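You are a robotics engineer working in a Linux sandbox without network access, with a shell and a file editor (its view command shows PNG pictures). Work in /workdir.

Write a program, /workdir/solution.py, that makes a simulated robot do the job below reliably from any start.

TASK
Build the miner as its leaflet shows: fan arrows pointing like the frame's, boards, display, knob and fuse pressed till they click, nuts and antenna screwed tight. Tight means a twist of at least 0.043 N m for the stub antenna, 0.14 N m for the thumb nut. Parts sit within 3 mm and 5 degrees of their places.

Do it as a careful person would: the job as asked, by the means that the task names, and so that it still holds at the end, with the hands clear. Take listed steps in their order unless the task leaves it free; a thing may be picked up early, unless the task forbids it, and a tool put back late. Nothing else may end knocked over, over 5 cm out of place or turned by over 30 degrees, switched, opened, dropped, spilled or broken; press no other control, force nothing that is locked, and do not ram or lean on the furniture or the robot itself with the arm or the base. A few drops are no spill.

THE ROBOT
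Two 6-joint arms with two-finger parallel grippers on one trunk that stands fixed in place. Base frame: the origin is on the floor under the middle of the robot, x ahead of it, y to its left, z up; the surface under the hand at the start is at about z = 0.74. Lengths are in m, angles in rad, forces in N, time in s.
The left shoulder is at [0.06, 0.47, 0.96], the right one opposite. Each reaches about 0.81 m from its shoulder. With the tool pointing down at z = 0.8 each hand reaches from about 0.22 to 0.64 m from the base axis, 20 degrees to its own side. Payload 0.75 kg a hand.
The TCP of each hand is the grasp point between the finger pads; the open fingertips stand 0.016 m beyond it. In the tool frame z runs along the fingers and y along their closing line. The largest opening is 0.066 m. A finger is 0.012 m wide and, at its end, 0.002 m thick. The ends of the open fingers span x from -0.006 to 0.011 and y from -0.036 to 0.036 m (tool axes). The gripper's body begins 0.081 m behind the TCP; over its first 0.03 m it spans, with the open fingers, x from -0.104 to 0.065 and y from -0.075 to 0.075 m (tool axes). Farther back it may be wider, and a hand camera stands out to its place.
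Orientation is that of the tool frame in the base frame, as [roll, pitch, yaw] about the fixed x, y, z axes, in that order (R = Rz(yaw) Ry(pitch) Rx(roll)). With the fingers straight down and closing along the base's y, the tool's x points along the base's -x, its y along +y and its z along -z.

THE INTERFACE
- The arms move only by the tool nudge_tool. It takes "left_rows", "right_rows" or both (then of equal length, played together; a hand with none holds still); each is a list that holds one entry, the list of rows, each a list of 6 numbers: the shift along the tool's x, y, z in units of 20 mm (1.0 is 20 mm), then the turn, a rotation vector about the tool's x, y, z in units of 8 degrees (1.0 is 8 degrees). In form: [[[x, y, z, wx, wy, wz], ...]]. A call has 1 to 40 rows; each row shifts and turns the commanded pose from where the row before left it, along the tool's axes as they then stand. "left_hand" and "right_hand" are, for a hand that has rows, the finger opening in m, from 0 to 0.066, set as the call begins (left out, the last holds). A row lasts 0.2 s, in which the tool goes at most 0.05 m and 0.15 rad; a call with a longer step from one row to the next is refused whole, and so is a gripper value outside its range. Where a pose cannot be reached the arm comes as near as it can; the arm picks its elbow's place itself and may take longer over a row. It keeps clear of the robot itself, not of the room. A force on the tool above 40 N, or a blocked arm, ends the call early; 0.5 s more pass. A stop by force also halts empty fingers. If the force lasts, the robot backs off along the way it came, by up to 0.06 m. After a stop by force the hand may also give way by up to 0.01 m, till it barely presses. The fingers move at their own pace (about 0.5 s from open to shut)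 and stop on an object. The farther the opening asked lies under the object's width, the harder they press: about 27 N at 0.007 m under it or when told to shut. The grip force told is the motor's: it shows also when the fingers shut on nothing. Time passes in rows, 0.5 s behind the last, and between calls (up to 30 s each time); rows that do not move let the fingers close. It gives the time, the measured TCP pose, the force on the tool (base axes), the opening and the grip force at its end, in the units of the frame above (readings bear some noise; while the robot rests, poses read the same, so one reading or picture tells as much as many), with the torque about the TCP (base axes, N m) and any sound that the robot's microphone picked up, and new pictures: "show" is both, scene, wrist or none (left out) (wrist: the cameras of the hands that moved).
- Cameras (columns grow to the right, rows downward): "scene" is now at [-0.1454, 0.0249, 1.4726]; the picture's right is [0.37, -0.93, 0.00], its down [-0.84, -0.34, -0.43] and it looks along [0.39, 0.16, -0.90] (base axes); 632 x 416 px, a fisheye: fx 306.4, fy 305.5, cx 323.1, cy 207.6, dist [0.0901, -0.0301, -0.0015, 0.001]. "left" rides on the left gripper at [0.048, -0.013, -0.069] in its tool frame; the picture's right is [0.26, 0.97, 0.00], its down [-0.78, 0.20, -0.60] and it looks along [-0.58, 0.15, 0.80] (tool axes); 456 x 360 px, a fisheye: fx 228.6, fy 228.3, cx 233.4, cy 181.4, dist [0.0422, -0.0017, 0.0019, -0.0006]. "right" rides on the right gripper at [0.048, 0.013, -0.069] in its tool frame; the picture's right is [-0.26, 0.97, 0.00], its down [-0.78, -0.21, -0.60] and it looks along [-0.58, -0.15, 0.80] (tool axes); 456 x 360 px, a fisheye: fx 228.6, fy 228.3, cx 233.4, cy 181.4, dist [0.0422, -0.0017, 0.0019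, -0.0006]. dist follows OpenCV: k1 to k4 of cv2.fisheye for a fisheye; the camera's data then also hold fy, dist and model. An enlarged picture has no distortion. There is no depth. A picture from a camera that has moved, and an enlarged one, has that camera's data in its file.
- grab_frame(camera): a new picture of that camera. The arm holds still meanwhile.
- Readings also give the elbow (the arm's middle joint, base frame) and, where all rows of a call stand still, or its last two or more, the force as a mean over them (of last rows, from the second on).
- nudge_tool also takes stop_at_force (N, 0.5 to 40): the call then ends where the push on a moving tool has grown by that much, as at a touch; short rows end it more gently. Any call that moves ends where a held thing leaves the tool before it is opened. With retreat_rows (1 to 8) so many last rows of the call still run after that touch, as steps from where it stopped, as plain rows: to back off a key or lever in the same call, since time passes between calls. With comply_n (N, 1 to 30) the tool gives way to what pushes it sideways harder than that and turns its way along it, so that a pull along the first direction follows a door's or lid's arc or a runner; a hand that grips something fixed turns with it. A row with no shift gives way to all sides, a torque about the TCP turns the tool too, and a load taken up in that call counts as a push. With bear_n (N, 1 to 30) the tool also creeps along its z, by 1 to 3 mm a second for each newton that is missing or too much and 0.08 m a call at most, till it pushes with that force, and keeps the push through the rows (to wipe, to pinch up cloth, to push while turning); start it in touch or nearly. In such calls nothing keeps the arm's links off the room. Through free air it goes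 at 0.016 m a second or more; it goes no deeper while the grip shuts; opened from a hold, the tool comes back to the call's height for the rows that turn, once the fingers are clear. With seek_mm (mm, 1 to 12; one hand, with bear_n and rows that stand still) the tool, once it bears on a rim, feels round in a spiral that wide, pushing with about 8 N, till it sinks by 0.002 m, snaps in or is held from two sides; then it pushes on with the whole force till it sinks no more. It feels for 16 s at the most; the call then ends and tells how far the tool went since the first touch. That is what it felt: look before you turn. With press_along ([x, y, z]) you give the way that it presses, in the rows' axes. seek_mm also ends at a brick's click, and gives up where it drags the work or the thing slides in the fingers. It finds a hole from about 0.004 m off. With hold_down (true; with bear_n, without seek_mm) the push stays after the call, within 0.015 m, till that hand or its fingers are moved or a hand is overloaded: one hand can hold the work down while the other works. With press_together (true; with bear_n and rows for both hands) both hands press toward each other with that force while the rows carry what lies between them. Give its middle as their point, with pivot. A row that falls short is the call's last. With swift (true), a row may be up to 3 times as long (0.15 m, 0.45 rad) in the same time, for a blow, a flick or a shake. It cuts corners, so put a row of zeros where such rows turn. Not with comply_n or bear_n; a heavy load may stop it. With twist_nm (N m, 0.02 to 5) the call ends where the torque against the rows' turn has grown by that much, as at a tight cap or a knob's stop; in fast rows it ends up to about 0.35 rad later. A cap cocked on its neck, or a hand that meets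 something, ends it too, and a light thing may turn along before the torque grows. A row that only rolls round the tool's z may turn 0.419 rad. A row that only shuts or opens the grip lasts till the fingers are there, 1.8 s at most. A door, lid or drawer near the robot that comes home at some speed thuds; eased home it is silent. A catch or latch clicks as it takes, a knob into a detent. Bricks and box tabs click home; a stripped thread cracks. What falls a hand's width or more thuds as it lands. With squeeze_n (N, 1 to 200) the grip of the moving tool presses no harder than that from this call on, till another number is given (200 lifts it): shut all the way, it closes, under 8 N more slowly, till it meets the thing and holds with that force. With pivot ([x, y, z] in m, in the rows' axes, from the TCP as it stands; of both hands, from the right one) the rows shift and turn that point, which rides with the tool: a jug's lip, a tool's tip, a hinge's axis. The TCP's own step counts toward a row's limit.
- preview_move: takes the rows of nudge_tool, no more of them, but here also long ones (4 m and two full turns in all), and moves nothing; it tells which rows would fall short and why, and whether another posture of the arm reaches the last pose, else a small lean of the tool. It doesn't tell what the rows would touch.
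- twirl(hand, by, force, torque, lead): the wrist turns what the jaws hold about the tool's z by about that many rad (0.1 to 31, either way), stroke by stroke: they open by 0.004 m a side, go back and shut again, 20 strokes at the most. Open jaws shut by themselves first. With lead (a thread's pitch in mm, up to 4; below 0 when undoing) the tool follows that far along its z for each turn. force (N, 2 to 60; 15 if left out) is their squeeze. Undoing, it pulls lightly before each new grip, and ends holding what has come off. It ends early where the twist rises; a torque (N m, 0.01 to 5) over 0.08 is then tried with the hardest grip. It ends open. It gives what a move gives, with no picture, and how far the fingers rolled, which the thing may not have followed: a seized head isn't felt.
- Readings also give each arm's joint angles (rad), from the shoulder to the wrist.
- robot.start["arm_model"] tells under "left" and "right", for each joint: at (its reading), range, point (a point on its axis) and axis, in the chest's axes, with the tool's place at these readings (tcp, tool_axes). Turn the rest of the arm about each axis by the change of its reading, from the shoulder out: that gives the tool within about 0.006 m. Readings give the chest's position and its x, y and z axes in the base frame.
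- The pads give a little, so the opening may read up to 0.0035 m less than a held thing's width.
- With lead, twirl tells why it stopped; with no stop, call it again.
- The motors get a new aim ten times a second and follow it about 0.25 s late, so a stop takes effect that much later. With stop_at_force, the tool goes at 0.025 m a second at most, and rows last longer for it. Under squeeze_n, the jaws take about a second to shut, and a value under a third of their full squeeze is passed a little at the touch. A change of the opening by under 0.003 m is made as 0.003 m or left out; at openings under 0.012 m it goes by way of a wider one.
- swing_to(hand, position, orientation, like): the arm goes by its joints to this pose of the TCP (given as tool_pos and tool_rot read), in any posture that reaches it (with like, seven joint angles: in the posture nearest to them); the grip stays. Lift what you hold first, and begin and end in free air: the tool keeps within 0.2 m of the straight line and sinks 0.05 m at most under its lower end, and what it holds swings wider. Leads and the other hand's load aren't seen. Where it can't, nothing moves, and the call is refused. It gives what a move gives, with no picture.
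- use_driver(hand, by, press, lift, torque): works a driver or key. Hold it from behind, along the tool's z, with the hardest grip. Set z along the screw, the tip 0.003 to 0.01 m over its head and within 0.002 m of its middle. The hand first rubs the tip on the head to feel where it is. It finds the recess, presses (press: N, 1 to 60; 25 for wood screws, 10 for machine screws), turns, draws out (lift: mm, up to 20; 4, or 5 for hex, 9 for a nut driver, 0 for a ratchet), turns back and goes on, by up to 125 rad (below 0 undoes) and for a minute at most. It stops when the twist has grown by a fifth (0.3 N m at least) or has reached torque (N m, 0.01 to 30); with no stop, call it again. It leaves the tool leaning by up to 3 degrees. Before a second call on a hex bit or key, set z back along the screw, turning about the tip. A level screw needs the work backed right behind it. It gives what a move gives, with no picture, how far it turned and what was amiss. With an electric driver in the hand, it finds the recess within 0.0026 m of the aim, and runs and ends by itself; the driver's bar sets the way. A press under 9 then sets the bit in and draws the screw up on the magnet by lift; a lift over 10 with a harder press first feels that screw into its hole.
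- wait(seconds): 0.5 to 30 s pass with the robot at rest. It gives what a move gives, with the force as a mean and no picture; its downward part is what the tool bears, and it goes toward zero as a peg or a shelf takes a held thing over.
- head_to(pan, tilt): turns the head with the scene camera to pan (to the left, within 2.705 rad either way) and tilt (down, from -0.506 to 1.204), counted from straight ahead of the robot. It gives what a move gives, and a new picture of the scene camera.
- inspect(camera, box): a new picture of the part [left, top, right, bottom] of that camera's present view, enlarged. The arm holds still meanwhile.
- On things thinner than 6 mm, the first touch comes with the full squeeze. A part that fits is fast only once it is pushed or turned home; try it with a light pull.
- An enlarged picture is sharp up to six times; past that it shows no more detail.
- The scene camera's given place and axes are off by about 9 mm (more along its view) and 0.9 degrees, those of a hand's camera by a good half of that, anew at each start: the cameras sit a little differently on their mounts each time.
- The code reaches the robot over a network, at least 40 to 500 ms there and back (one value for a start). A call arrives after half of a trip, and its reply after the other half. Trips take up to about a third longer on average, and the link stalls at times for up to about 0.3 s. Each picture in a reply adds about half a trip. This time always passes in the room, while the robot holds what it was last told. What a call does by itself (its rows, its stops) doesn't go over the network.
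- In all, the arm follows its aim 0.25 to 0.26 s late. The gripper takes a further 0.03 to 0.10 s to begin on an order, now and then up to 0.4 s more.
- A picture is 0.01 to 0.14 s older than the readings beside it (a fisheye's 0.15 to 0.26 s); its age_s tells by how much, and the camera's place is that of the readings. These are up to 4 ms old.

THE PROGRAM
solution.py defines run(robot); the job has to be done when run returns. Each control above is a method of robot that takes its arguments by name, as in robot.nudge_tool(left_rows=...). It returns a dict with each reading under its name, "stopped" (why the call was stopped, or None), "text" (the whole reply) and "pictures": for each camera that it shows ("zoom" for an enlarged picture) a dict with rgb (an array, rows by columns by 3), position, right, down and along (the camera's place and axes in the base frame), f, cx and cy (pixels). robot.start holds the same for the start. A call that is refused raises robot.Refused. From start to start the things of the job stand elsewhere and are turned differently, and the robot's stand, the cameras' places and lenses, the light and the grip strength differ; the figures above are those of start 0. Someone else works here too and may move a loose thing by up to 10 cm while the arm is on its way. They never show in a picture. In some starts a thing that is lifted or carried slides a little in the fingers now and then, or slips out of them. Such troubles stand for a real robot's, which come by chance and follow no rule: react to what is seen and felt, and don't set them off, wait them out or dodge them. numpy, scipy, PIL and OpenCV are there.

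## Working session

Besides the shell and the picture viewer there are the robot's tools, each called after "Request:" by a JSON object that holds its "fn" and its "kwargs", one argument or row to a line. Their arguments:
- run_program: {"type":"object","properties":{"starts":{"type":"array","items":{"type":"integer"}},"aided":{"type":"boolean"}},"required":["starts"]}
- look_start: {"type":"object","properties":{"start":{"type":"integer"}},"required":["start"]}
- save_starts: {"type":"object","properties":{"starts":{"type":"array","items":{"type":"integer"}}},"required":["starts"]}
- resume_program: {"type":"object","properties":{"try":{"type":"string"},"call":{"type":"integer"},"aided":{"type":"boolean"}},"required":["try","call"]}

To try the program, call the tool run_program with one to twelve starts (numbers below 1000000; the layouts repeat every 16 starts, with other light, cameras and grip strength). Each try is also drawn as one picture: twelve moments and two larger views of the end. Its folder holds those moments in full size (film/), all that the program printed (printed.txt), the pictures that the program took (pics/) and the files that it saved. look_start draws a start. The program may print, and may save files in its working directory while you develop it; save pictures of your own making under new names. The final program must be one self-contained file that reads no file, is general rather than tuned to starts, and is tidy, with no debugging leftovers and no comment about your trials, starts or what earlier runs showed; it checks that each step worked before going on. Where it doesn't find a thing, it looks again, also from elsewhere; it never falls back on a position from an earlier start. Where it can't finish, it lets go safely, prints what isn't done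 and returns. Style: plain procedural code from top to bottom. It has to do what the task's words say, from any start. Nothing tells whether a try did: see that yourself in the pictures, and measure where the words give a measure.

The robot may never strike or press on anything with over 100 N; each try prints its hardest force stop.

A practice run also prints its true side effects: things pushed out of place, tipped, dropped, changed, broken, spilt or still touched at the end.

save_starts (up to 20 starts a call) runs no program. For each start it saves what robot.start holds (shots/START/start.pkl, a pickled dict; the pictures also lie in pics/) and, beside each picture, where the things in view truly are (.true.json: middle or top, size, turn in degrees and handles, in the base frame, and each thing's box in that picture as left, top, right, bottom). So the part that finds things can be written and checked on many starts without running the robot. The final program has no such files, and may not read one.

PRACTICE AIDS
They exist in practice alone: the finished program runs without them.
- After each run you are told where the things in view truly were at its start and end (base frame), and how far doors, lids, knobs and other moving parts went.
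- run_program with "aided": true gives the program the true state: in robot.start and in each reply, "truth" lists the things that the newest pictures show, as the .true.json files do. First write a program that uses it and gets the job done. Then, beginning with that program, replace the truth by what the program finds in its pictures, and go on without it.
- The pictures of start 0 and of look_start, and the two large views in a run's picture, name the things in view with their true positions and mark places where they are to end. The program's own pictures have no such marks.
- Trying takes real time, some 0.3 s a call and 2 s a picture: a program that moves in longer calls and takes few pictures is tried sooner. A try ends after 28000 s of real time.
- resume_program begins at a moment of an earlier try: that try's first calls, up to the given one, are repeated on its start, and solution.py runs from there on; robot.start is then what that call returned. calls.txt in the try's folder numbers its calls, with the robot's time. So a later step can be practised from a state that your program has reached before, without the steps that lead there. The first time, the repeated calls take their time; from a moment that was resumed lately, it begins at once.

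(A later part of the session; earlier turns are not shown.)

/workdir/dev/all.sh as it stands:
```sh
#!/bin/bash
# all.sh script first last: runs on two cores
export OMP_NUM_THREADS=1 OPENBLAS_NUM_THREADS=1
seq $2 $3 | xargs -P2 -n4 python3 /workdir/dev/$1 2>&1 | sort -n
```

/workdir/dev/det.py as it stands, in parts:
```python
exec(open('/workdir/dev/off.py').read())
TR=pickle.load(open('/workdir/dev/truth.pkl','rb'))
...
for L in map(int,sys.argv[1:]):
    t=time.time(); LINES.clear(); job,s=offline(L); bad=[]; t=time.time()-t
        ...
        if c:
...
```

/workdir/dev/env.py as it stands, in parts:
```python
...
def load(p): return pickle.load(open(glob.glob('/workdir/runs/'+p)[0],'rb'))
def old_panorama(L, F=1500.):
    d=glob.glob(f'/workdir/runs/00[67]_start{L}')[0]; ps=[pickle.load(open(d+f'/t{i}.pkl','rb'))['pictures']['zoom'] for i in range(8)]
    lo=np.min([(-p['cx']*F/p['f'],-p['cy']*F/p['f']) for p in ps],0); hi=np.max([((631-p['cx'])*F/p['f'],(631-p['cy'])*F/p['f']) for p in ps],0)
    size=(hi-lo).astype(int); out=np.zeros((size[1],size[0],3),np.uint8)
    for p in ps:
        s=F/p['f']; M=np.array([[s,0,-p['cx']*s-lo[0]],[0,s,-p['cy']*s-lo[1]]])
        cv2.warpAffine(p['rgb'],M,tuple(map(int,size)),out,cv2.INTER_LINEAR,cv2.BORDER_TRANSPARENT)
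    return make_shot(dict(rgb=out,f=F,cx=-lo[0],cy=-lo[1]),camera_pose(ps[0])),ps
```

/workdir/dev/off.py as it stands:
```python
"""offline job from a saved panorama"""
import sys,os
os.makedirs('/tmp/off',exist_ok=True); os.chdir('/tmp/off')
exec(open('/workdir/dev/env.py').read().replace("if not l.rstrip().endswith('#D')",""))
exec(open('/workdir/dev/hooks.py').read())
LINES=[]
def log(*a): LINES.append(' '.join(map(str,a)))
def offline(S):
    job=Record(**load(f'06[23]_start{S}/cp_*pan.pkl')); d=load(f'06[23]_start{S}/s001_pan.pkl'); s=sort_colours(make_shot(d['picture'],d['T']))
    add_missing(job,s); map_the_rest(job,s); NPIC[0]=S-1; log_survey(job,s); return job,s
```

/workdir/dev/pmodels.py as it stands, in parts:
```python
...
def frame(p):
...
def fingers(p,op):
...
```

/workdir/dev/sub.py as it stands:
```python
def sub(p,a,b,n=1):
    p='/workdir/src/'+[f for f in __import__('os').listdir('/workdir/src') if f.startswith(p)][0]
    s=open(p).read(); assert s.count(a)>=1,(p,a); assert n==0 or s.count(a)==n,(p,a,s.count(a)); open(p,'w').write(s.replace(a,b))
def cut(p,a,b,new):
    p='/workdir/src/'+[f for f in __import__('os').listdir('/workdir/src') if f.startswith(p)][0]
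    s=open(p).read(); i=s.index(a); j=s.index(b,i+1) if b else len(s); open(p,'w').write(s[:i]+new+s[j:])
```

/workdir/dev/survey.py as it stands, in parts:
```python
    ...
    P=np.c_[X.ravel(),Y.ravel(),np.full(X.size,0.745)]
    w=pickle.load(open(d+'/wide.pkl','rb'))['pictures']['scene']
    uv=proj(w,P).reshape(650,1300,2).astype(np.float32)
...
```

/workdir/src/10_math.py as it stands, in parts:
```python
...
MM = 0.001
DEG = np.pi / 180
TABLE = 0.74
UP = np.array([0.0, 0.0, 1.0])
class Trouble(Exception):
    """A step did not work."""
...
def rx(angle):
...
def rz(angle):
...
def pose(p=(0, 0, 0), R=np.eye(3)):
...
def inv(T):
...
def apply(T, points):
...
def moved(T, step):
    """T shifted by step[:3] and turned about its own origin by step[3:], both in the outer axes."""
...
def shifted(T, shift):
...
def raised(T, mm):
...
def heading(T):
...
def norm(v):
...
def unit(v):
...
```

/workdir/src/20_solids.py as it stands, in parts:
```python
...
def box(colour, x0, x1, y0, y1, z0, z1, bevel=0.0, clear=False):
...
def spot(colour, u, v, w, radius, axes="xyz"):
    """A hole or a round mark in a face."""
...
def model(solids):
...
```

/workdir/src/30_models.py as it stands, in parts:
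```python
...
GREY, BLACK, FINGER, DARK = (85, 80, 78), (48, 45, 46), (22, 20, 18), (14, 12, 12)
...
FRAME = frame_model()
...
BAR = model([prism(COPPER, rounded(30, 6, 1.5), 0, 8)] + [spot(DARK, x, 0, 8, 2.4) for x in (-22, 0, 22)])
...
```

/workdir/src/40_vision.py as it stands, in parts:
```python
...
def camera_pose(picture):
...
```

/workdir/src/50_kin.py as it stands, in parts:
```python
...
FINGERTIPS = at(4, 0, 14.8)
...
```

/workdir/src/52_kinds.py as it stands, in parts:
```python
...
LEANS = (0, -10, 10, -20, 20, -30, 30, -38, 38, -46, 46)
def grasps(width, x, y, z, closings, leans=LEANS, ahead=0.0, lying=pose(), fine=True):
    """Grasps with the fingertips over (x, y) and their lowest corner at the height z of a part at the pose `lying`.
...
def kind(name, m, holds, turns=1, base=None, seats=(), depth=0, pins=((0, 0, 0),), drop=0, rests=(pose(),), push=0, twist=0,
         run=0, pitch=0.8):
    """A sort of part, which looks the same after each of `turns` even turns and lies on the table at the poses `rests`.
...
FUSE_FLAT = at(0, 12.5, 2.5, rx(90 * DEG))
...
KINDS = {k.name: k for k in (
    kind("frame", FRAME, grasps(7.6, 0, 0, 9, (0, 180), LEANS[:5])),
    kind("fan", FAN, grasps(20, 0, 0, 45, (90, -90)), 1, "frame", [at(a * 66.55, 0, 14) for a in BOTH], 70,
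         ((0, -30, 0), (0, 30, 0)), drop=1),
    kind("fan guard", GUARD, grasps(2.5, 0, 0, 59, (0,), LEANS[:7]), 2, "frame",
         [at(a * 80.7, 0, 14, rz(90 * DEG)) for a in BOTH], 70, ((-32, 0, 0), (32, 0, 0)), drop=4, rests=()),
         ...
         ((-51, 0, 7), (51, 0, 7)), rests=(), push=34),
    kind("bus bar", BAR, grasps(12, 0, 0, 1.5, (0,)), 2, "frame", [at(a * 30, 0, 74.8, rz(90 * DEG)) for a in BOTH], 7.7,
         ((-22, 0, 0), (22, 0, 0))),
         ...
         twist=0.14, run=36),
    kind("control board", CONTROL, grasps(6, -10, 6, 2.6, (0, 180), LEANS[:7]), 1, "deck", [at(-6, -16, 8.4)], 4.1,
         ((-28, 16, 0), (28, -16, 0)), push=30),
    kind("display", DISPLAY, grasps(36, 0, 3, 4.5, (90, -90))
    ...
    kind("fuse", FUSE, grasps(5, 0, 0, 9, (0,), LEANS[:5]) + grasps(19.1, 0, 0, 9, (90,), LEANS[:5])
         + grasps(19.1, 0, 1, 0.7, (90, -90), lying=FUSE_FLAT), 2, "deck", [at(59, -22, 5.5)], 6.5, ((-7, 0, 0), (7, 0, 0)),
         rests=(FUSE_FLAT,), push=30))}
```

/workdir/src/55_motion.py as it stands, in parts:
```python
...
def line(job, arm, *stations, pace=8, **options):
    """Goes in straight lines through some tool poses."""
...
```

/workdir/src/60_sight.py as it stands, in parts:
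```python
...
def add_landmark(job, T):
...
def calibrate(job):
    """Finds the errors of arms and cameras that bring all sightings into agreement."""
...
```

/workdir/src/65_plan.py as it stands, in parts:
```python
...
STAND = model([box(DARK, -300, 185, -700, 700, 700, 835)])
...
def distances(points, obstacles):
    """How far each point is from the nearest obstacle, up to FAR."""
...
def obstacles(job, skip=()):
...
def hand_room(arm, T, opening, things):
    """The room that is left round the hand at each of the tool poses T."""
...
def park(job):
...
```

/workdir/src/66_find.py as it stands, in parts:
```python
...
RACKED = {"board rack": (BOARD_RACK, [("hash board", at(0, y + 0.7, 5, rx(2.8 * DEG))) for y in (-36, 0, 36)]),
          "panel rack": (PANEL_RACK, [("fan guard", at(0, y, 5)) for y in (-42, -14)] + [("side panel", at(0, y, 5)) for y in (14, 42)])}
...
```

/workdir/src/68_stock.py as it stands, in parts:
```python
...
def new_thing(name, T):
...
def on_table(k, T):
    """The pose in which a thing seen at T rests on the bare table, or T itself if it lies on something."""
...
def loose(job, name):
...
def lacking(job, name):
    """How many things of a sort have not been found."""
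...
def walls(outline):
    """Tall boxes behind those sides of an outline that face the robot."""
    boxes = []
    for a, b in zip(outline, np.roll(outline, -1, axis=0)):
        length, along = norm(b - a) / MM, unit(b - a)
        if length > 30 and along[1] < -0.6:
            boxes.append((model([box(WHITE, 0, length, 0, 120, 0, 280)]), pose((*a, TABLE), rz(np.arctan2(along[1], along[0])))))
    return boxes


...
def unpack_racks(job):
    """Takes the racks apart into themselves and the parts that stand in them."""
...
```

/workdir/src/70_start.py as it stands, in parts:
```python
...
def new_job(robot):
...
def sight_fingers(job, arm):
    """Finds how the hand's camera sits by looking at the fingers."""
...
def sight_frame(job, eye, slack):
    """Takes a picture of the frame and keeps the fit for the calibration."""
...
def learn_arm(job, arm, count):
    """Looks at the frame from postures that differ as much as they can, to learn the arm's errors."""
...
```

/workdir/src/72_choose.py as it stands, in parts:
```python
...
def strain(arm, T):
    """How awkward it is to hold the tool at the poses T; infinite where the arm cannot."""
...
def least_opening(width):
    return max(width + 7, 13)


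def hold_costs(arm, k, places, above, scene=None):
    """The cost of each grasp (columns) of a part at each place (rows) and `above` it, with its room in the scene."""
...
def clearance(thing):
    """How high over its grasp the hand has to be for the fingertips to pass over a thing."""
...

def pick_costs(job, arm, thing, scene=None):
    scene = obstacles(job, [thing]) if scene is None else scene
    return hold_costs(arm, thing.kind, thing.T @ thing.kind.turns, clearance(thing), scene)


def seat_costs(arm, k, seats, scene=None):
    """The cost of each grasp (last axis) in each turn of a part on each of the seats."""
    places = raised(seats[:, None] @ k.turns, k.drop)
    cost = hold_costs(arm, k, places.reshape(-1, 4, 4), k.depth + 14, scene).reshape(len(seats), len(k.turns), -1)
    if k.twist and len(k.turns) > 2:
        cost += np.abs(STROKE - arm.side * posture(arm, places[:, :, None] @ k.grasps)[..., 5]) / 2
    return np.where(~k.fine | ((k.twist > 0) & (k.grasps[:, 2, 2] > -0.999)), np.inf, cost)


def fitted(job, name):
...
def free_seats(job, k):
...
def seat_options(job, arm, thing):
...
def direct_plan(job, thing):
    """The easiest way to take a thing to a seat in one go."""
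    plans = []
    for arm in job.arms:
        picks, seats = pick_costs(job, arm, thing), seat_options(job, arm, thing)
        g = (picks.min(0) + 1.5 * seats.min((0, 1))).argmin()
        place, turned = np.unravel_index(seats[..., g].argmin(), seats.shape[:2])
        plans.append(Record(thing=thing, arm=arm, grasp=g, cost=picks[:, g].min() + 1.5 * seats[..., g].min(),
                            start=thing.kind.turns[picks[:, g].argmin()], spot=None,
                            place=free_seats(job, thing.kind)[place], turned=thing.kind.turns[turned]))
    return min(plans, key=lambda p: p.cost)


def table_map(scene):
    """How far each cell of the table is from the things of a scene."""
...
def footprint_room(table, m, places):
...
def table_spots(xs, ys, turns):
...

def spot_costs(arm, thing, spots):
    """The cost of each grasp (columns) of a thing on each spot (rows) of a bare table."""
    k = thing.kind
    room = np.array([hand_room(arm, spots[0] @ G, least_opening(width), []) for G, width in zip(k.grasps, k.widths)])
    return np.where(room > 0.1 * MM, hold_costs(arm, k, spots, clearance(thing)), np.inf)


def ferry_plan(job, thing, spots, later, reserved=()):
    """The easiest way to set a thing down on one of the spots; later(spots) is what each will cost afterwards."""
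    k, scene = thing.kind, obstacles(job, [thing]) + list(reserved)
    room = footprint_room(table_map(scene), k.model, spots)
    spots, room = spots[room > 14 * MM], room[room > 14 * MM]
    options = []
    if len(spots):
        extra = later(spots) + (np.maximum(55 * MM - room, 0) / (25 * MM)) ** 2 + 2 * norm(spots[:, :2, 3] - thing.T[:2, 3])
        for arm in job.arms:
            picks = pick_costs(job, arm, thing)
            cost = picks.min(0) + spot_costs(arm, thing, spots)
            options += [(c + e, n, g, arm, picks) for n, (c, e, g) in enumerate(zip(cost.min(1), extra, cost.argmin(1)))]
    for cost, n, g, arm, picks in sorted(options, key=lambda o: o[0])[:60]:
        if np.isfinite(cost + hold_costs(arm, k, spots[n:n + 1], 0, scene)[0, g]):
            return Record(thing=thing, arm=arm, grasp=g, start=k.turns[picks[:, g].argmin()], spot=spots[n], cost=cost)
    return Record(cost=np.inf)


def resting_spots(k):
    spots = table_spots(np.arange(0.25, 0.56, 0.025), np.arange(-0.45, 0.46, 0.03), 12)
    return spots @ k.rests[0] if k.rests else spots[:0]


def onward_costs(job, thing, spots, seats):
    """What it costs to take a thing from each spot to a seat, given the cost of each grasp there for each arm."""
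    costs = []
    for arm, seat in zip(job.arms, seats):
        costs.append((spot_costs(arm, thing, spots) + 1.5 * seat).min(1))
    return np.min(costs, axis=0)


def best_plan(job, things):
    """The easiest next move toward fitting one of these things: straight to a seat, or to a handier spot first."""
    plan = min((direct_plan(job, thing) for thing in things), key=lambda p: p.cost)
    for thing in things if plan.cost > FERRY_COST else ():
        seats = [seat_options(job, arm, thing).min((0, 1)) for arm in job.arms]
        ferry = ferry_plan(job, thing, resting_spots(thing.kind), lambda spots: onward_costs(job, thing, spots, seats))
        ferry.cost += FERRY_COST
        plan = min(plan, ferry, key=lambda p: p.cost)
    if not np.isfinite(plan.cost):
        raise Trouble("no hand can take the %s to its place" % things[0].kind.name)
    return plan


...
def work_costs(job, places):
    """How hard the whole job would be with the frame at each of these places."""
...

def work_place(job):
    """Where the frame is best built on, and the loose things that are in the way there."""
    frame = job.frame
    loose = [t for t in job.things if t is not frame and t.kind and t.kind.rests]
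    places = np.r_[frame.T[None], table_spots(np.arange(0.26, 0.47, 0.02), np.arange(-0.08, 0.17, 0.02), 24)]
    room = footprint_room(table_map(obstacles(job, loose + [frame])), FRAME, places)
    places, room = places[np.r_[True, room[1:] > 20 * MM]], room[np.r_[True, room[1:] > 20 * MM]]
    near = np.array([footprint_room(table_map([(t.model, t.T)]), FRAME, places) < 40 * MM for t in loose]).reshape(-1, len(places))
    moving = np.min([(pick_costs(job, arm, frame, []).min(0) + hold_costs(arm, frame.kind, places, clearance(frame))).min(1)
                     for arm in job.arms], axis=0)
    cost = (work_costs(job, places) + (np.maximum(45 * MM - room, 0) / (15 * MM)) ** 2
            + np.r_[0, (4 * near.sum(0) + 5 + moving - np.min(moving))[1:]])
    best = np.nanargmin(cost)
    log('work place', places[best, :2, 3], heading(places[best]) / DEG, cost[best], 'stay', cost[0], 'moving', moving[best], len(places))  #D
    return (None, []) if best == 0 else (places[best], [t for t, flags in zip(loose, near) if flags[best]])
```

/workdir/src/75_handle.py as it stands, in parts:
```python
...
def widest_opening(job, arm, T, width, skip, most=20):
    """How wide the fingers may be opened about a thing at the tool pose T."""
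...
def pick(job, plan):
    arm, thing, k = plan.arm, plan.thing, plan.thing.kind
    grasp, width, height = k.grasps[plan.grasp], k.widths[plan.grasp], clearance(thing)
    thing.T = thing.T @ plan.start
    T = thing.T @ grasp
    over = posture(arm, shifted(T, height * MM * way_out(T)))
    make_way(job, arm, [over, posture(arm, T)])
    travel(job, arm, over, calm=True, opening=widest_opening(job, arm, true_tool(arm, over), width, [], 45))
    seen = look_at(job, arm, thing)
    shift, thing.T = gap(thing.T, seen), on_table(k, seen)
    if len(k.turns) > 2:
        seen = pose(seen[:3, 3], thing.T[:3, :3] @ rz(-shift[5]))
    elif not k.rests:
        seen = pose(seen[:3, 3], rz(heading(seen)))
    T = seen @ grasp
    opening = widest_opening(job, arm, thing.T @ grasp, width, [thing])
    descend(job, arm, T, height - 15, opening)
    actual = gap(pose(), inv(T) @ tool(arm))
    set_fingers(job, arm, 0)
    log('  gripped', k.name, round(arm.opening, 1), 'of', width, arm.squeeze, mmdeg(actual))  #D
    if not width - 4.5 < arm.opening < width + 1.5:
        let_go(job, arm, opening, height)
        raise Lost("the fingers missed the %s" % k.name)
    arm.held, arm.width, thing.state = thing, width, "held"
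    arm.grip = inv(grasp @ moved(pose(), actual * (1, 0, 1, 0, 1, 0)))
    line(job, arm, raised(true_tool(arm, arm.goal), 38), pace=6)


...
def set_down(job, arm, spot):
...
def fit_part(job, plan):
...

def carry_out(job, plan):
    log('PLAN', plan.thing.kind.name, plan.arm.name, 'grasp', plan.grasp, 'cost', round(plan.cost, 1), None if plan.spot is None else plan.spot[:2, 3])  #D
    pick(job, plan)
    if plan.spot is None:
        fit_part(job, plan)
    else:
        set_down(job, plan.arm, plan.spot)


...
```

```bash
cd /workdir && cat > /tmp/e.py <<'EOF'
exec(open('/workdir/dev/sub.py').read())
cut('75','def carry_out',None,'')
sub('72','''    if not np.isfinite(plan.cost):
        raise Trouble("no hand can take the %s to its place" % things[0].kind.name)
''','')
open('/workdir/src/80_job.py','w').write('''# ---------------------------------------------------------------- the job

COVERS = ("deck", "control board")


def carry_out(job, plan):
    if not np.isfinite(plan.cost):
        raise Trouble("no hand can take the part where it has to go")
    log('PLAN', plan.thing.name, plan.arm.name, 'grasp', plan.grasp, 'cost', round(plan.cost, 1), plan.thing.T[:2, 3], None if plan.spot is None else plan.spot[:2, 3])  #D
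    job.surveyed, job.plan = False, plan
    pick(job, plan)
    if plan.spot is None:
        fit_part(job, plan)
    else:
        set_down(job, plan.arm, plan.spot)


def aside_plan(job, thing, reserved=()):
    """The easiest way to put a thing where it is handy and in nobody's way."""
    return ferry_plan(job, thing, resting_spots(thing.kind),
                      lambda spots: np.min([spot_costs(arm, thing, spots).min(1) for arm in job.arms], axis=0), reserved)


def lying_on(job, thing):
    above = apply(thing.T, thing.kind.dots) + np.arange(2, 30, 3)[:, None, None] * MM * UP
    return [t for name in COVERS for t in loose(job, name)
            if t is not thing and thing.name != "deck" and distances(above, [(t.model, t.T)]).min() < 1 * MM]


def hindrances(job, name):
    """The loose parts that may hide or hem in the parts of this sort, the likeliest first."""
    if not loose(job, name):
        return [t for cover_name in COVERS for t in loose(job, cover_name) if on_table(t.kind, t.T) is t.T]
    dots = np.vstack([apply(t.T, t.kind.dots) for t in loose(job, name)])
    movable = [t for t in job.things if t.state == "loose" and t.name != name and t.kind and t.kind.rests]
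    gaps = [distances(dots, [(t.model, t.T)]).min() for t in movable]
    return [t for part in loose(job, name) for t in lying_on(job, part)] + [movable[i] for i in np.argsort(gaps) if gaps[i] < 45 * MM]


def next_plan(job, name):
    """The next move toward fitting a part of this sort. Things are set down only on a table that has just been surveyed."""
    if not loose(job, name) and job.surveyed:
        look_around(job, name)
    free = [t for t in loose(job, name) if not lying_on(job, t)]
    plan = best_plan(job, free) if free else Record(cost=np.inf)
    if not job.surveyed and (np.isinf(plan.cost) or plan.spot is not None):
        survey(job)
        return next_plan(job, name)
    for thing in hindrances(job, name):
        if np.isinf(plan.cost):
            plan = aside_plan(job, thing, [(t.model, t.T) for t in [thing]])
    if np.isinf(plan.cost):
        raise Trouble(("no hand can take the %s to its place" if loose(job, name) else "a %s is not to be found") % name)
    return plan


def bring_frame(job):
    """Moves the frame to where both hands reach it, first clearing that place."""
    place, in_the_way = work_place(job)
    if place is not None:
        for thing in in_the_way:
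            for t in lying_on(job, thing) + [thing]:
                if footprint_room(table_map([(t.model, t.T)]), FRAME, place[None]) < 40 * MM or t is not thing:
                    carry_out(job, aside_plan(job, t, [(FRAME, place)]))
        carry_out(job, ferry_plan(job, job.frame, place[None], lambda spots: np.zeros(1)))
    return place is not None


def learn_errors(job, views):
    """Takes the frame, where it now stands, as a landmark for calibrating arms and cameras."""
    job.mark = add_landmark(job, job.frame.T)
    sight_frame(job, job.head, 12)
    for arm in job.arms:
        learn_arm(job, arm, views)


def get_ready(job):
    survey(job)
    look_around(job, "frame")
    if lacking(job, "frame"):
        raise Trouble("the frame is not to be found")
    job.frame = loose(job, "frame")[0]
    for arm in job.arms:
        sight_fingers(job, arm)
    calibrate(job)
    learn_errors(job, 9)
    job.things = [job.frame]
    survey(job)
    for name in RACKED:
        look_around(job, name)
    unpack_racks(job)
    stage(job, 'ready')  #D


def set_up_frame(job):
    if bring_frame(job):
        park(job)
        learn_errors(job, 4)
    job.frame.state = "fitted"
    stage(job, 'frame')  #D


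def assemble(job):
    for k in list(KINDS.values())[1:]:
        while free_seats(job, k):
            carry_out(job, next_plan(job, k.name))
            stage(job, k.name.replace(' ', ''))  #D


def run(robot):
    job = new_job(robot)
    get_ready(job)
    set_up_frame(job)
    assemble(job)
    park(job)
''')
EOF
python3 /tmp/e.py; cat > dev/sim.py <<'EOF'
"""offline plan simulation"""
exec(open('/workdir/dev/off.py').read())
OUT=[]
def survey(job): job.surveyed=True
def look_around(job,name): pass
def stage(*a): pass
def lean(T): return round(np.arccos(np.clip(-T[2,2],-1,1))/DEG)
def carry_out(job,p):
    if not np.isfinite(p.cost): raise Trouble('inf plan')
    t,k=p.thing,p.thing.kind; job.surveyed=False; T=t.T@p.start@k.grasps[p.grasp]
    tag=t.name.split()[-1][:4]+p.arm.name[0].upper()
    if p.spot is None:
        b=fitted(job,k.base)[0]; s=k.seats[p.place]@p.turned; t.T,t.on_frame,t.state,t.place=b.T@s,b.on_frame@s,'fitted',p.place
        if p.cost>3.5: OUT.append(f'{tag}{p.cost:.0f}/{lean(T)}')
    else:
        t.T=p.spot; OUT.append(f'>{tag}{p.cost:.0f}/{lean(T)}')
for L in map(int,sys.argv[1:]):
    job=Record(**pickle.load(open(f'/tmp/off/job{L}.pkl','rb'))); OUT.clear(); t0=time.time()
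    for t in job.things:
        if t.kind: t.kind=KINDS[t.name]; t.model=t.kind.model
    job.frame=loose(job,'frame')[0]; F=[t for t in pickle.load(open('/workdir/dev/truth.pkl','rb'))[L%16] if t['name']=='miner frame'][0]
    A=pose((*F['centre'][:2],TABLE),rz(F['yaw']*DEG))@inv(job.frame.T); A=pose(apply(A,job.frame.T[:3,3])-job.frame.T[:3,3])
    for t in job.things: t.T=A@t.T
    job.scenery=[(m,A@T) for m,T in job.scenery]
    unpack_racks(job); job.surveyed=True
    try: bring_frame(job)
    except Trouble as e: OUT.append('FAIL frame '+str(e))
    job.frame.state='fitted'; f=job.frame.T
    for k in list(KINDS.values())[1:]:
        for _ in range(8):
            if not free_seats(job,k): break
            try: carry_out(job,next_plan(job,k.name))
            except Trouble as e:
                OUT.append('FAIL['+k.name+(']' if loose(job,k.name) else ' unseen]'))
                t=(loose(job,k.name) or [None])[0]
                if t is None: t=new_thing(k.name,pose()); job.things.append(t)
                n=free_seats(job,k)[0]; b=fitted(job,k.base)[0]; t.T,t.on_frame,t.state,t.place=b.T@k.seats[n],b.on_frame@k.seats[n],'fitted',n
    print(L,round(time.time()-t0),'s',(f[:2,3]/MM).round(),round(heading(f)/DEG),' '.join(OUT))
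EOF
dev/all.sh sim.py 16 31
```

```text
16 27 s [280.  40.] 90 >knobL0/0 >framL0/0 FAIL[hash board] >nutR6/10 >anteR7/10 fuseR9/46
17 10 s [360. -40.] 60 >framR3/0 paneL8/38 nutR4/0 dispR4/41
18 28 s [340.  20.] 0 >framR2/0 >fanL8/30 >boarR1/9 FAIL[thumb nut] fuseR9/46
19 30 s [300.  60.] 180 >framL1/0 FAIL[hash board] >deckR1/5 >nutR7/20 >boarR0/4 FAIL[thumb nut unseen] >anteR1/10 >dispR12/20 anteR4/0 >fuseR15/0 >fuseR15/0 >fuseR15/0 >fuseR15/0 >fuseR15/0 >fuseR15/0 >fuseR15/0 >fuseR15/0
20 35 s [545.  97.] -88 >nutL0/0 FAIL frame inf plan FAIL[fan] FAIL[fan guard] paneL6/30 >deckR10/11 deckL4/30 FAIL[thumb nut] >boarR6/0 >dispR7/1 >dispR7/1 >dispR7/1 >dispR7/1 >dispR7/1 >dispR7/1 >dispR7/1 >dispR7/1 >knobR7/0 >anteR12/0 anteL6/0 fuseR10/38
21 17 s [491. -66.] -84 FAIL frame inf plan >fanL6/0 >fanL13/30 fanR4/20 guarL4/30 FAIL[fan guard] FAIL[hash board] FAIL[hash board] FAIL[hash board] FAIL[bus bar] FAIL[bus bar] paneL5/30 FAIL[side panel] FAIL[deck] FAIL[thumb nut] >boarR8/27 FAIL[antenna] fuseR9/46
22 15 s [300. -40.] 0 >deckR1/1 >framL1/0 fuseR9/46
23 24 s [509.  61.] -78 FAIL frame inf plan FAIL[fan] FAIL[fan guard] barR6/30 >deckR8/0 >dispR0/1 FAIL[thumb nut] >dispR7/1 >dispR7/1 >dispR7/1 >dispR7/1 >dispR7/1 >dispR7/1 >dispR7/1 >dispR7/1 knobR4/30 >anteR6/10 >fuseR14/0 fuseR9/46
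24 11 s [300.  20.] 0 >barR0/0 >framL1/10 FAIL[fan] deckR4/26 FAIL[control board] fuseR9/46
25 24 s [280.  40.] 90 >deckR1/3 >framL0/0 FAIL[bus bar unseen] >nutR8/20 >fuseR14/0 >fuseR14/0 >fuseR14/0 >fuseR14/0 >fuseR14/0 >fuseR14/0 >fuseR14/0 >fuseR14/0
26 13 s [280.  40.] 90 >framL0/0 >nutL6/20 FAIL[display unseen] fuseR10/38
27 23 s [300. -20.] -15 >nutR0/0 >framR2/0 deckR5/30 >fuseR14/0 >fuseR14/0 >fuseR14/0 >fuseR14/0 >fuseR14/0 >fuseR14/0 >fuseR14/0 >fuseR14/0
28 12 s [300. -20.] 0 >deckR2/10 >framL2/0 barL4/30 >anteR7/20
29 12 s [300.   0.] 180 >framR1/10 >nutL11/38 FAIL[fuse]
30 18 s [300. -20.] 0 >barR1/0 >framR2/0 barR4/30 >fuseR15/10 >fuseR14/0 >fuseR14/0 >fuseR14/0 >fuseR14/0 >fuseR14/0 >fuseR14/0 >fuseR14/0
31 9 s [300. -20.] 0 >framR1/0 fuseR9/46
```

```bash
cd /workdir
python3 - <<'EOF'
s=open('/workdir/dev/sim.py').read()
s=s.replace('for L in map(int,sys.argv[1:]):','''def why(job,t):
    k=t.kind; out=[]
    named=[('stand',(STAND,pose()))]+[('scen',x) for x in job.scenery]+[(o.name,(o.model,o.T)) for o in job.things if o is not t]
    for arm in job.arms:
        T=((t.T@k.turns)[:,None]@k.grasps).reshape(-1,4,4); W=np.tile(k.widths,len(k.turns)); c0=strain(arm,T); c=np.maximum(c0,strain(arm,raised(T,clearance(t)))); ok=np.flatnonzero(np.isfinite(c))
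        if not len(ok): out.append(f'{arm.name[0]}:reach{np.isfinite(c0).sum()}'); continue
        r=[hand_room(arm,T[i],least_opening(W[i]),[x for _,x in named]) for i in ok]; i=ok[np.argmax(r)]
        n=min([('table',[])]+[(n,[x]) for n,x in named],key=lambda a:hand_room(arm,T[i],least_opening(W[i]),a[1]))[0]
        out.append(f'{arm.name[0]}:{len(ok)} room{max(r)/MM:.1f} {n} lean{lean(T[i])}'+(f' seat{seat_options(job,arm,t).min():.0f}' if k.base else ''))
    return f'@{(t.T[:2,3]/MM).round()} {heading(t.T)/DEG:.0f} '+', '.join(out)
for L in map(int,sys.argv[1:]):''')
s=s.replace("OUT.append('FAIL frame '+str(e))","OUT.append('FAIL frame '+why(job,job.frame)); job.frame.T=pose((.3,-.02,TABLE)); job.things=[t for t in job.things if t is job.frame or not t.kind or t.rack or norm(t.T[:2,3]-(.3,-.02))>.12]")
s=s.replace("(']' if loose(job,k.name)","(' '+why(job,loose(job,k.name)[0])+']' if loose(job,k.name)").replace('range(8)','range(5)')
open('/workdir/dev/sim.py','w').write(s)
exec(open('/workdir/dev/sub.py').read())
sub('72','''        extra = later(spots) + (np''','''        extra = later(spots, None) + (np''')
cut('72','    for cost, n, g, arm, picks in sorted(options','def resting_spots','''    best = Record(cost=np.inf)
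    for least, n, g, arm, picks in sorted(options, key=lambda o: o[0])[:150]:
        if least >= best.cost - 0.3:
            break
        spot = spots[n:n + 1]
        cost = picks.min(0) + spot_costs(arm, thing, spot, scene)[0] + later(spot, scene) + awkward[n]
        if cost.min() < best.cost:
            g = cost.argmin()
            best = Record(thing=thing, arm=arm, grasp=g, start=k.turns[picks[:, g].argmin()], spot=spot[0], cost=cost[g])
    return best


''')
cut('72','        extra = later(spots, None)','    best = Record(cost','''        awkward = (np.maximum(55 * MM - room, 0) / (25 * MM)) ** 2 + 2 * norm(spots[:, :2, 3] - thing.T[:2, 3])
        extra = later(spots, None) + awkward
        for arm in job.arms:
            picks = pick_costs(job, arm, thing)
            options += [(c, n, arm, picks) for n, c in enumerate((picks.min(0) + spot_costs(arm, thing, spots)).min(1) + extra)]
''')
sub('72','for least, n, g, arm, picks in','for least, n, arm, picks in')
sub('72','later(spots) is what','later(spots, scene) is what')
cut('72','def spot_costs','def ferry_plan','''def spot_costs(arm, thing, spots, scene=None):
    """The cost of each grasp (columns) of a thing on each spot (rows) of the table, which is taken as bare without a scene."""
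    k = thing.kind
    room = np.array([hand_room(arm, spots[0] @ G, least_opening(width), []) for G, width in zip(k.grasps, k.widths)])
    return np.where(room > 0.1 * MM, hold_costs(arm, k, spots, clearance(thing), scene), np.inf)


''')
cut('72','def onward_costs','def best_plan','''def onward_costs(job, thing, seats):
    """Tells what it costs to take a thing from a spot onward, given the cost of each grasp there for each arm."""
    return lambda spots, scene: np.min([(spot_costs(arm, thing, spots, scene) + 1.5 * seat).min(1)
                                        for arm, seat in zip(job.arms, seats)], axis=0)


''')
sub('72','lambda spots: onward_costs(job, thing, spots, seats))','onward_costs(job, thing, seats))')
cut('80','    return ferry_plan(job, thing, resting_spots','def lying_on','''    return ferry_plan(job, thing, resting_spots(thing.kind), onward_costs(job, thing, (0, 0)), reserved)


''')
sub('80','lambda spots: np.zeros(1)','lambda spots, scene: np.zeros(1)')
EOF
dev/all.sh sim.py 16 31 | cut -c1-420
```

```text
16 26 s [280.  40.] 90 >knobL0/0 >framL0/0 FAIL[hash board @[211. 248.] -102 l:10 room-1.1 stand lean20 seat0, r:reach0] >nutR7/10 >anteR7/10 fuseR9/46
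17 7 s [360. -40.] 60 >framR3/0 paneL8/38 nutR4/0 dispR4/41
18 24 s [340.  20.] 0 >framR2/0 >fanL8/30 >boarR1/9 FAIL[thumb nut @[495.   2.] -0 l:39 room-6.0 deck lean20 seat0, r:39 room-6.5 deck lean20 seatinf] fuseR9/46
19 52 s [300.  60.] 180 >framL1/0 FAIL[hash board @[203. 303.] -95 l:6 room-9.5 stand lean3 seat0, r:reach0] >deckR1/5 >nutR7/10 >boarR0/4 FAIL[thumb nut unseen] >anteR1/10 >dispR12/20 anteR4/0 >fuseR16/0 fuseR10/46
20 13 s [300. -20.] 0 >nutL0/0 FAIL frame @[545.  97.] -88 l:4 room9.0 table lean10, r:reach0 >deckR1/11 FAIL[bus bar unseen] FAIL[thumb nut unseen] fuseR9/46
21 39 s [260.  20.] 90 >framR4/0 >fanL9/30 FAIL[bus bar @[611. -80.] 107 l:reach0, r:reach0] FAIL[bus bar @[ 722. -370.] 136 l:reach0, r:reach0] >nutL11/38 >fuseR15/0 fuseR9/46
22 14 s [300. -40.] 0 >deckR1/1 >framL1/0 fuseR9/46
23 11 s [300. -20.] 0 FAIL frame @[509.  61.] -78 l:4 room9.0 table lean10, r:reach0 barL6/38 FAIL[control board unseen] FAIL[fuse unseen]
24 24 s [300.  20.] 0 >barR1/0 >framL1/10 FAIL[fan @[661. 355.] -85 l:8 room-10.0 scen lean30 seat0, r:reach0] deckR4/26 FAIL[control board @[509. -22.] -13 l:2 room-7.1 frame lean30 seat0, r:1 room-13.1 fan lean30 seat0] fuseR9/46
25 48 s [280.  40.] 90 >deckR1/3 >framL0/0 FAIL[bus bar unseen] >nutR8/20 >fuseR15/0 fuseR9/46
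26 32 s [280.  40.] 90 >framL0/0 >nutL6/20 FAIL[display unseen] fuseR10/38
27 63 s [300. -20.] -15 >nutR0/0 >framR2/0 deckR5/30 >fuseR16/0 fuseR10/46
28 19 s [300. -20.] 0 >deckR2/10 >framL2/0 barL4/30 >anteR7/20
29 20 s [300.   0.] 180 >framR1/10 >nutL11/38 FAIL[fuse @[ 737. -307.] -138 l:reach0, r:reach0]
30 39 s [300. -20.] 0 >barR1/0 >framR2/0 barR4/30 >fuseR16/10 fuseR9/46
31 21 s [300. -20.] 0 >framR1/0 fuseR9/46
```

```bash
cd /workdir && cat > /tmp/e.py <<'EOF'
exec(open('/workdir/dev/env.py').read())
d=glob.glob('runs/00[67]_start3')[0]; p=pickle.load(open(d+'/wide.pkl','rb'))['pictures']['scene']; T=camera_pose(p)
K=np.array([[p['f'],0,p['cx']],[0,p['fy'],p['cy']],[0,0,1]]); uv=np.array([(366,263),(545,236),(341,129),(534,107)],float)/1.5
r=np.c_[cv2.fisheye.undistortPoints(uv[None],K,np.array(p['dist']))[0],np.ones(4)]@T[:3,:3].T; e=T[:3,3]
B=[e+r[i]*(TABLE-e[2])/r[i,2] for i in (0,1)]; a=unit(B[1]-B[0])
for i in (0,1):
    P=e+r[i+2]*((B[i]-e)@a)/(r[i+2]@a); print(B[i],P-B[i],np.arctan2(norm((P-B[i])[:2]),(P-B[i])[2])/DEG)
exec(open('/workdir/dev/sub.py').read())
sub('68','''pose((*a, TABLE), rz(np.arctan2(along[1], along[0])))))''','''pose((*a, TABLE), rz(np.arctan2(along[1], along[0])) @ rx(-12 * DEG))))''')
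sub('68','Tall boxes behind those sides of an outline that face the robot.','Tall boxes, leaning back as the leaflet does, behind those sides of an outline that face the robot.')
sub('52','''kind("bus bar", BAR, grasps(12, 0, 0, 1.5, (0,)), 2,''','''kind("bus bar", BAR, grasps(12, 0, 0, 1.5, (0,)) + grasps(60, 0, 0, 1.5, (90,), fine=False), 2,''')
sub('52','''grasps(6, -10, 6, 2.6, (0, 180), LEANS[:7]), 1,''','''grasps(6, -10, 6, 2.6, (0, 180), LEANS[:7])
         + grasps(16.4, -10, 6, 2.6, (90, -90), fine=False) + grasps(6, -10, 6, 2.6, (0, 180), LEANS[7:], fine=False), 1,''')
sub('52','''lying=FUSE_FLAT), 2, "deck"''','''lying=FUSE_FLAT) + grasps(18.7, 0, 3, 0.7, (0, 180), lying=FUSE_FLAT, fine=False),
         2, "deck"''')
sub('72','return max(width + 7, 13)','return np.clip(width + 7, 13, 66)')
cut('72','def pick_costs','def seat_costs','''def starts(thing):
    """The turns in which a thing can be taken. A small one may also be taken askew, as it swings round between the fingers."""
    k = thing.kind
    if thing.rack or len(k.turns) > 2 or norm(k.model.high - k.model.low) > 0.1:
        return k.turns
    pivots = (thing.T @ k.turns @ k.grasps[0] @ FINGERTIPS)[:, :3, 3]
    return np.concatenate([inv(thing.T) @ pose(pivots, rz(a * DEG)) @ pose(-pivots) @ thing.T @ k.turns for a in (0, 18, -18)])


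def pick_costs(job, arm, thing, scene=None):
    """The cost of each grasp (columns) of a thing in each of its starts (rows)."""
    scene = obstacles(job, [thing]) if scene is None else scene
    costs = hold_costs(arm, thing.kind, thing.T @ starts(thing), clearance(thing), scene)
    costs[len(thing.kind.turns):] += 4
    return costs


''')
sub('72','start=thing.kind.turns[picks','start=starts(thing)[picks')
sub('72','start=k.turns[picks','start=starts(thing)[picks')
cut('72','def work_place',None,'''MINER = model([box(BLACK, -85, 85, -45, 45, 0, 100)])


def can_take(job, thing, scene):
    return any(np.isfinite(pick_costs(job, arm, thing, scene)).any() for arm in job.arms)


def work_place(job):
    """Where the frame is best built on, and the loose parts that have to be moved first. Its own place is the first in line."""
    frame = job.frame
    parts = [t for t in job.things if t is not frame and t.kind and t.kind.rests]
    fixed = obstacles(job, parts + [frame])
    places = table_spots(np.arange(0.26, 0.47, 0.02), np.arange(-0.08, 0.17, 0.02), 24)
    places = np.r_[frame.T[None], places[footprint_room(table_map(fixed), FRAME, places) > 20 * MM]]
    room = footprint_room(table_map(fixed), FRAME, places)
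    near = np.array([footprint_room(table_map([(t.model, t.T)]), FRAME, places) < 30 * MM for t in parts]).reshape(-1, len(places))
    near[:, 0] = False
    picks = [pick_costs(job, arm, frame).min(0) for arm in job.arms]
    least = work_costs(job, places) + (np.maximum(45 * MM - room, 0) / (15 * MM)) ** 2 + 4 * near.sum(0)
    least[1:] += 3 + np.min([(p + spot_costs(arm, frame, places[1:])).min(1) for arm, p in zip(job.arms, picks)], axis=0)
    best = Record(cost=np.inf)
    for n in np.argsort(least)[:60]:
        if least[n] >= best.cost:
            break
        if n and np.isinf([p + spot_costs(arm, frame, places[n:n + 1], fixed) for arm, p in zip(job.arms, picks)]).all():
            continue
        first = [t for t, flags in zip(parts, near) if flags[n] or not can_take(job, t, job.scenery + [(MINER, places[n])])]
        stuck = [t for t in first if not can_take(job, t, job.scenery + [(FRAME, frame.T)])]
        cost = least[n] + 4 * (len(first) - near[:, n].sum()) + 50 * len(stuck)
        if cost < best.cost:
            best = Record(cost=cost, T=places[n], new=n > 0, first=first)
    log('work place', best.T[:2, 3], heading(best.T) / DEG, best.cost, 'stay', least[0], [t.name for t in best.first])  #D
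    return best


''')
cut('80','def bring_frame','def learn_errors','''def bring_frame(job):
    """Moves the frame to where both hands reach it, first clearing that place. Tells whether it had to be moved."""
    place, done = work_place(job), []
    for thing in [t for part in place.first for t in lying_on(job, part) + [part]]:
        if not any(thing is t for t in done):
            carry_out(job, aside_plan(job, thing, [(MINER, place.T)]))
            done.append(thing)
    if place.new:
        carry_out(job, ferry_plan(job, job.frame, place.T[None], lambda spots, scene: np.zeros(1)))
    return place.new


''')
sub('75','''    thing.T = thing.T @ plan.start
    T = thing.T @ grasp
''','''    T = thing.T @ plan.start @ grasp
''')
sub('75','''    T = seen @ grasp
    opening = widest_opening(job, arm, thing.T @ grasp, width, [thing])''','''    T = seen @ plan.start @ grasp
    opening = widest_opening(job, arm, shifted(T, (thing.T - seen)[:3, 3]), width, [thing])''')
EOF
python3 /tmp/e.py; dev/all.sh det.py 16 31 >/dev/null; dev/all.sh sim.py 16 31 | cut -c1-420
```

```text
[0.61 0.28 0.74] [0.13 0.03 0.28] 24.571752534660394
[ 0.7  -0.15  0.74] [0.16 0.03 0.26] 31.586414190924163
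Still running in the background as job /tmp/bash_jobs.1000/0fa87042f455 (pid 8368).
```

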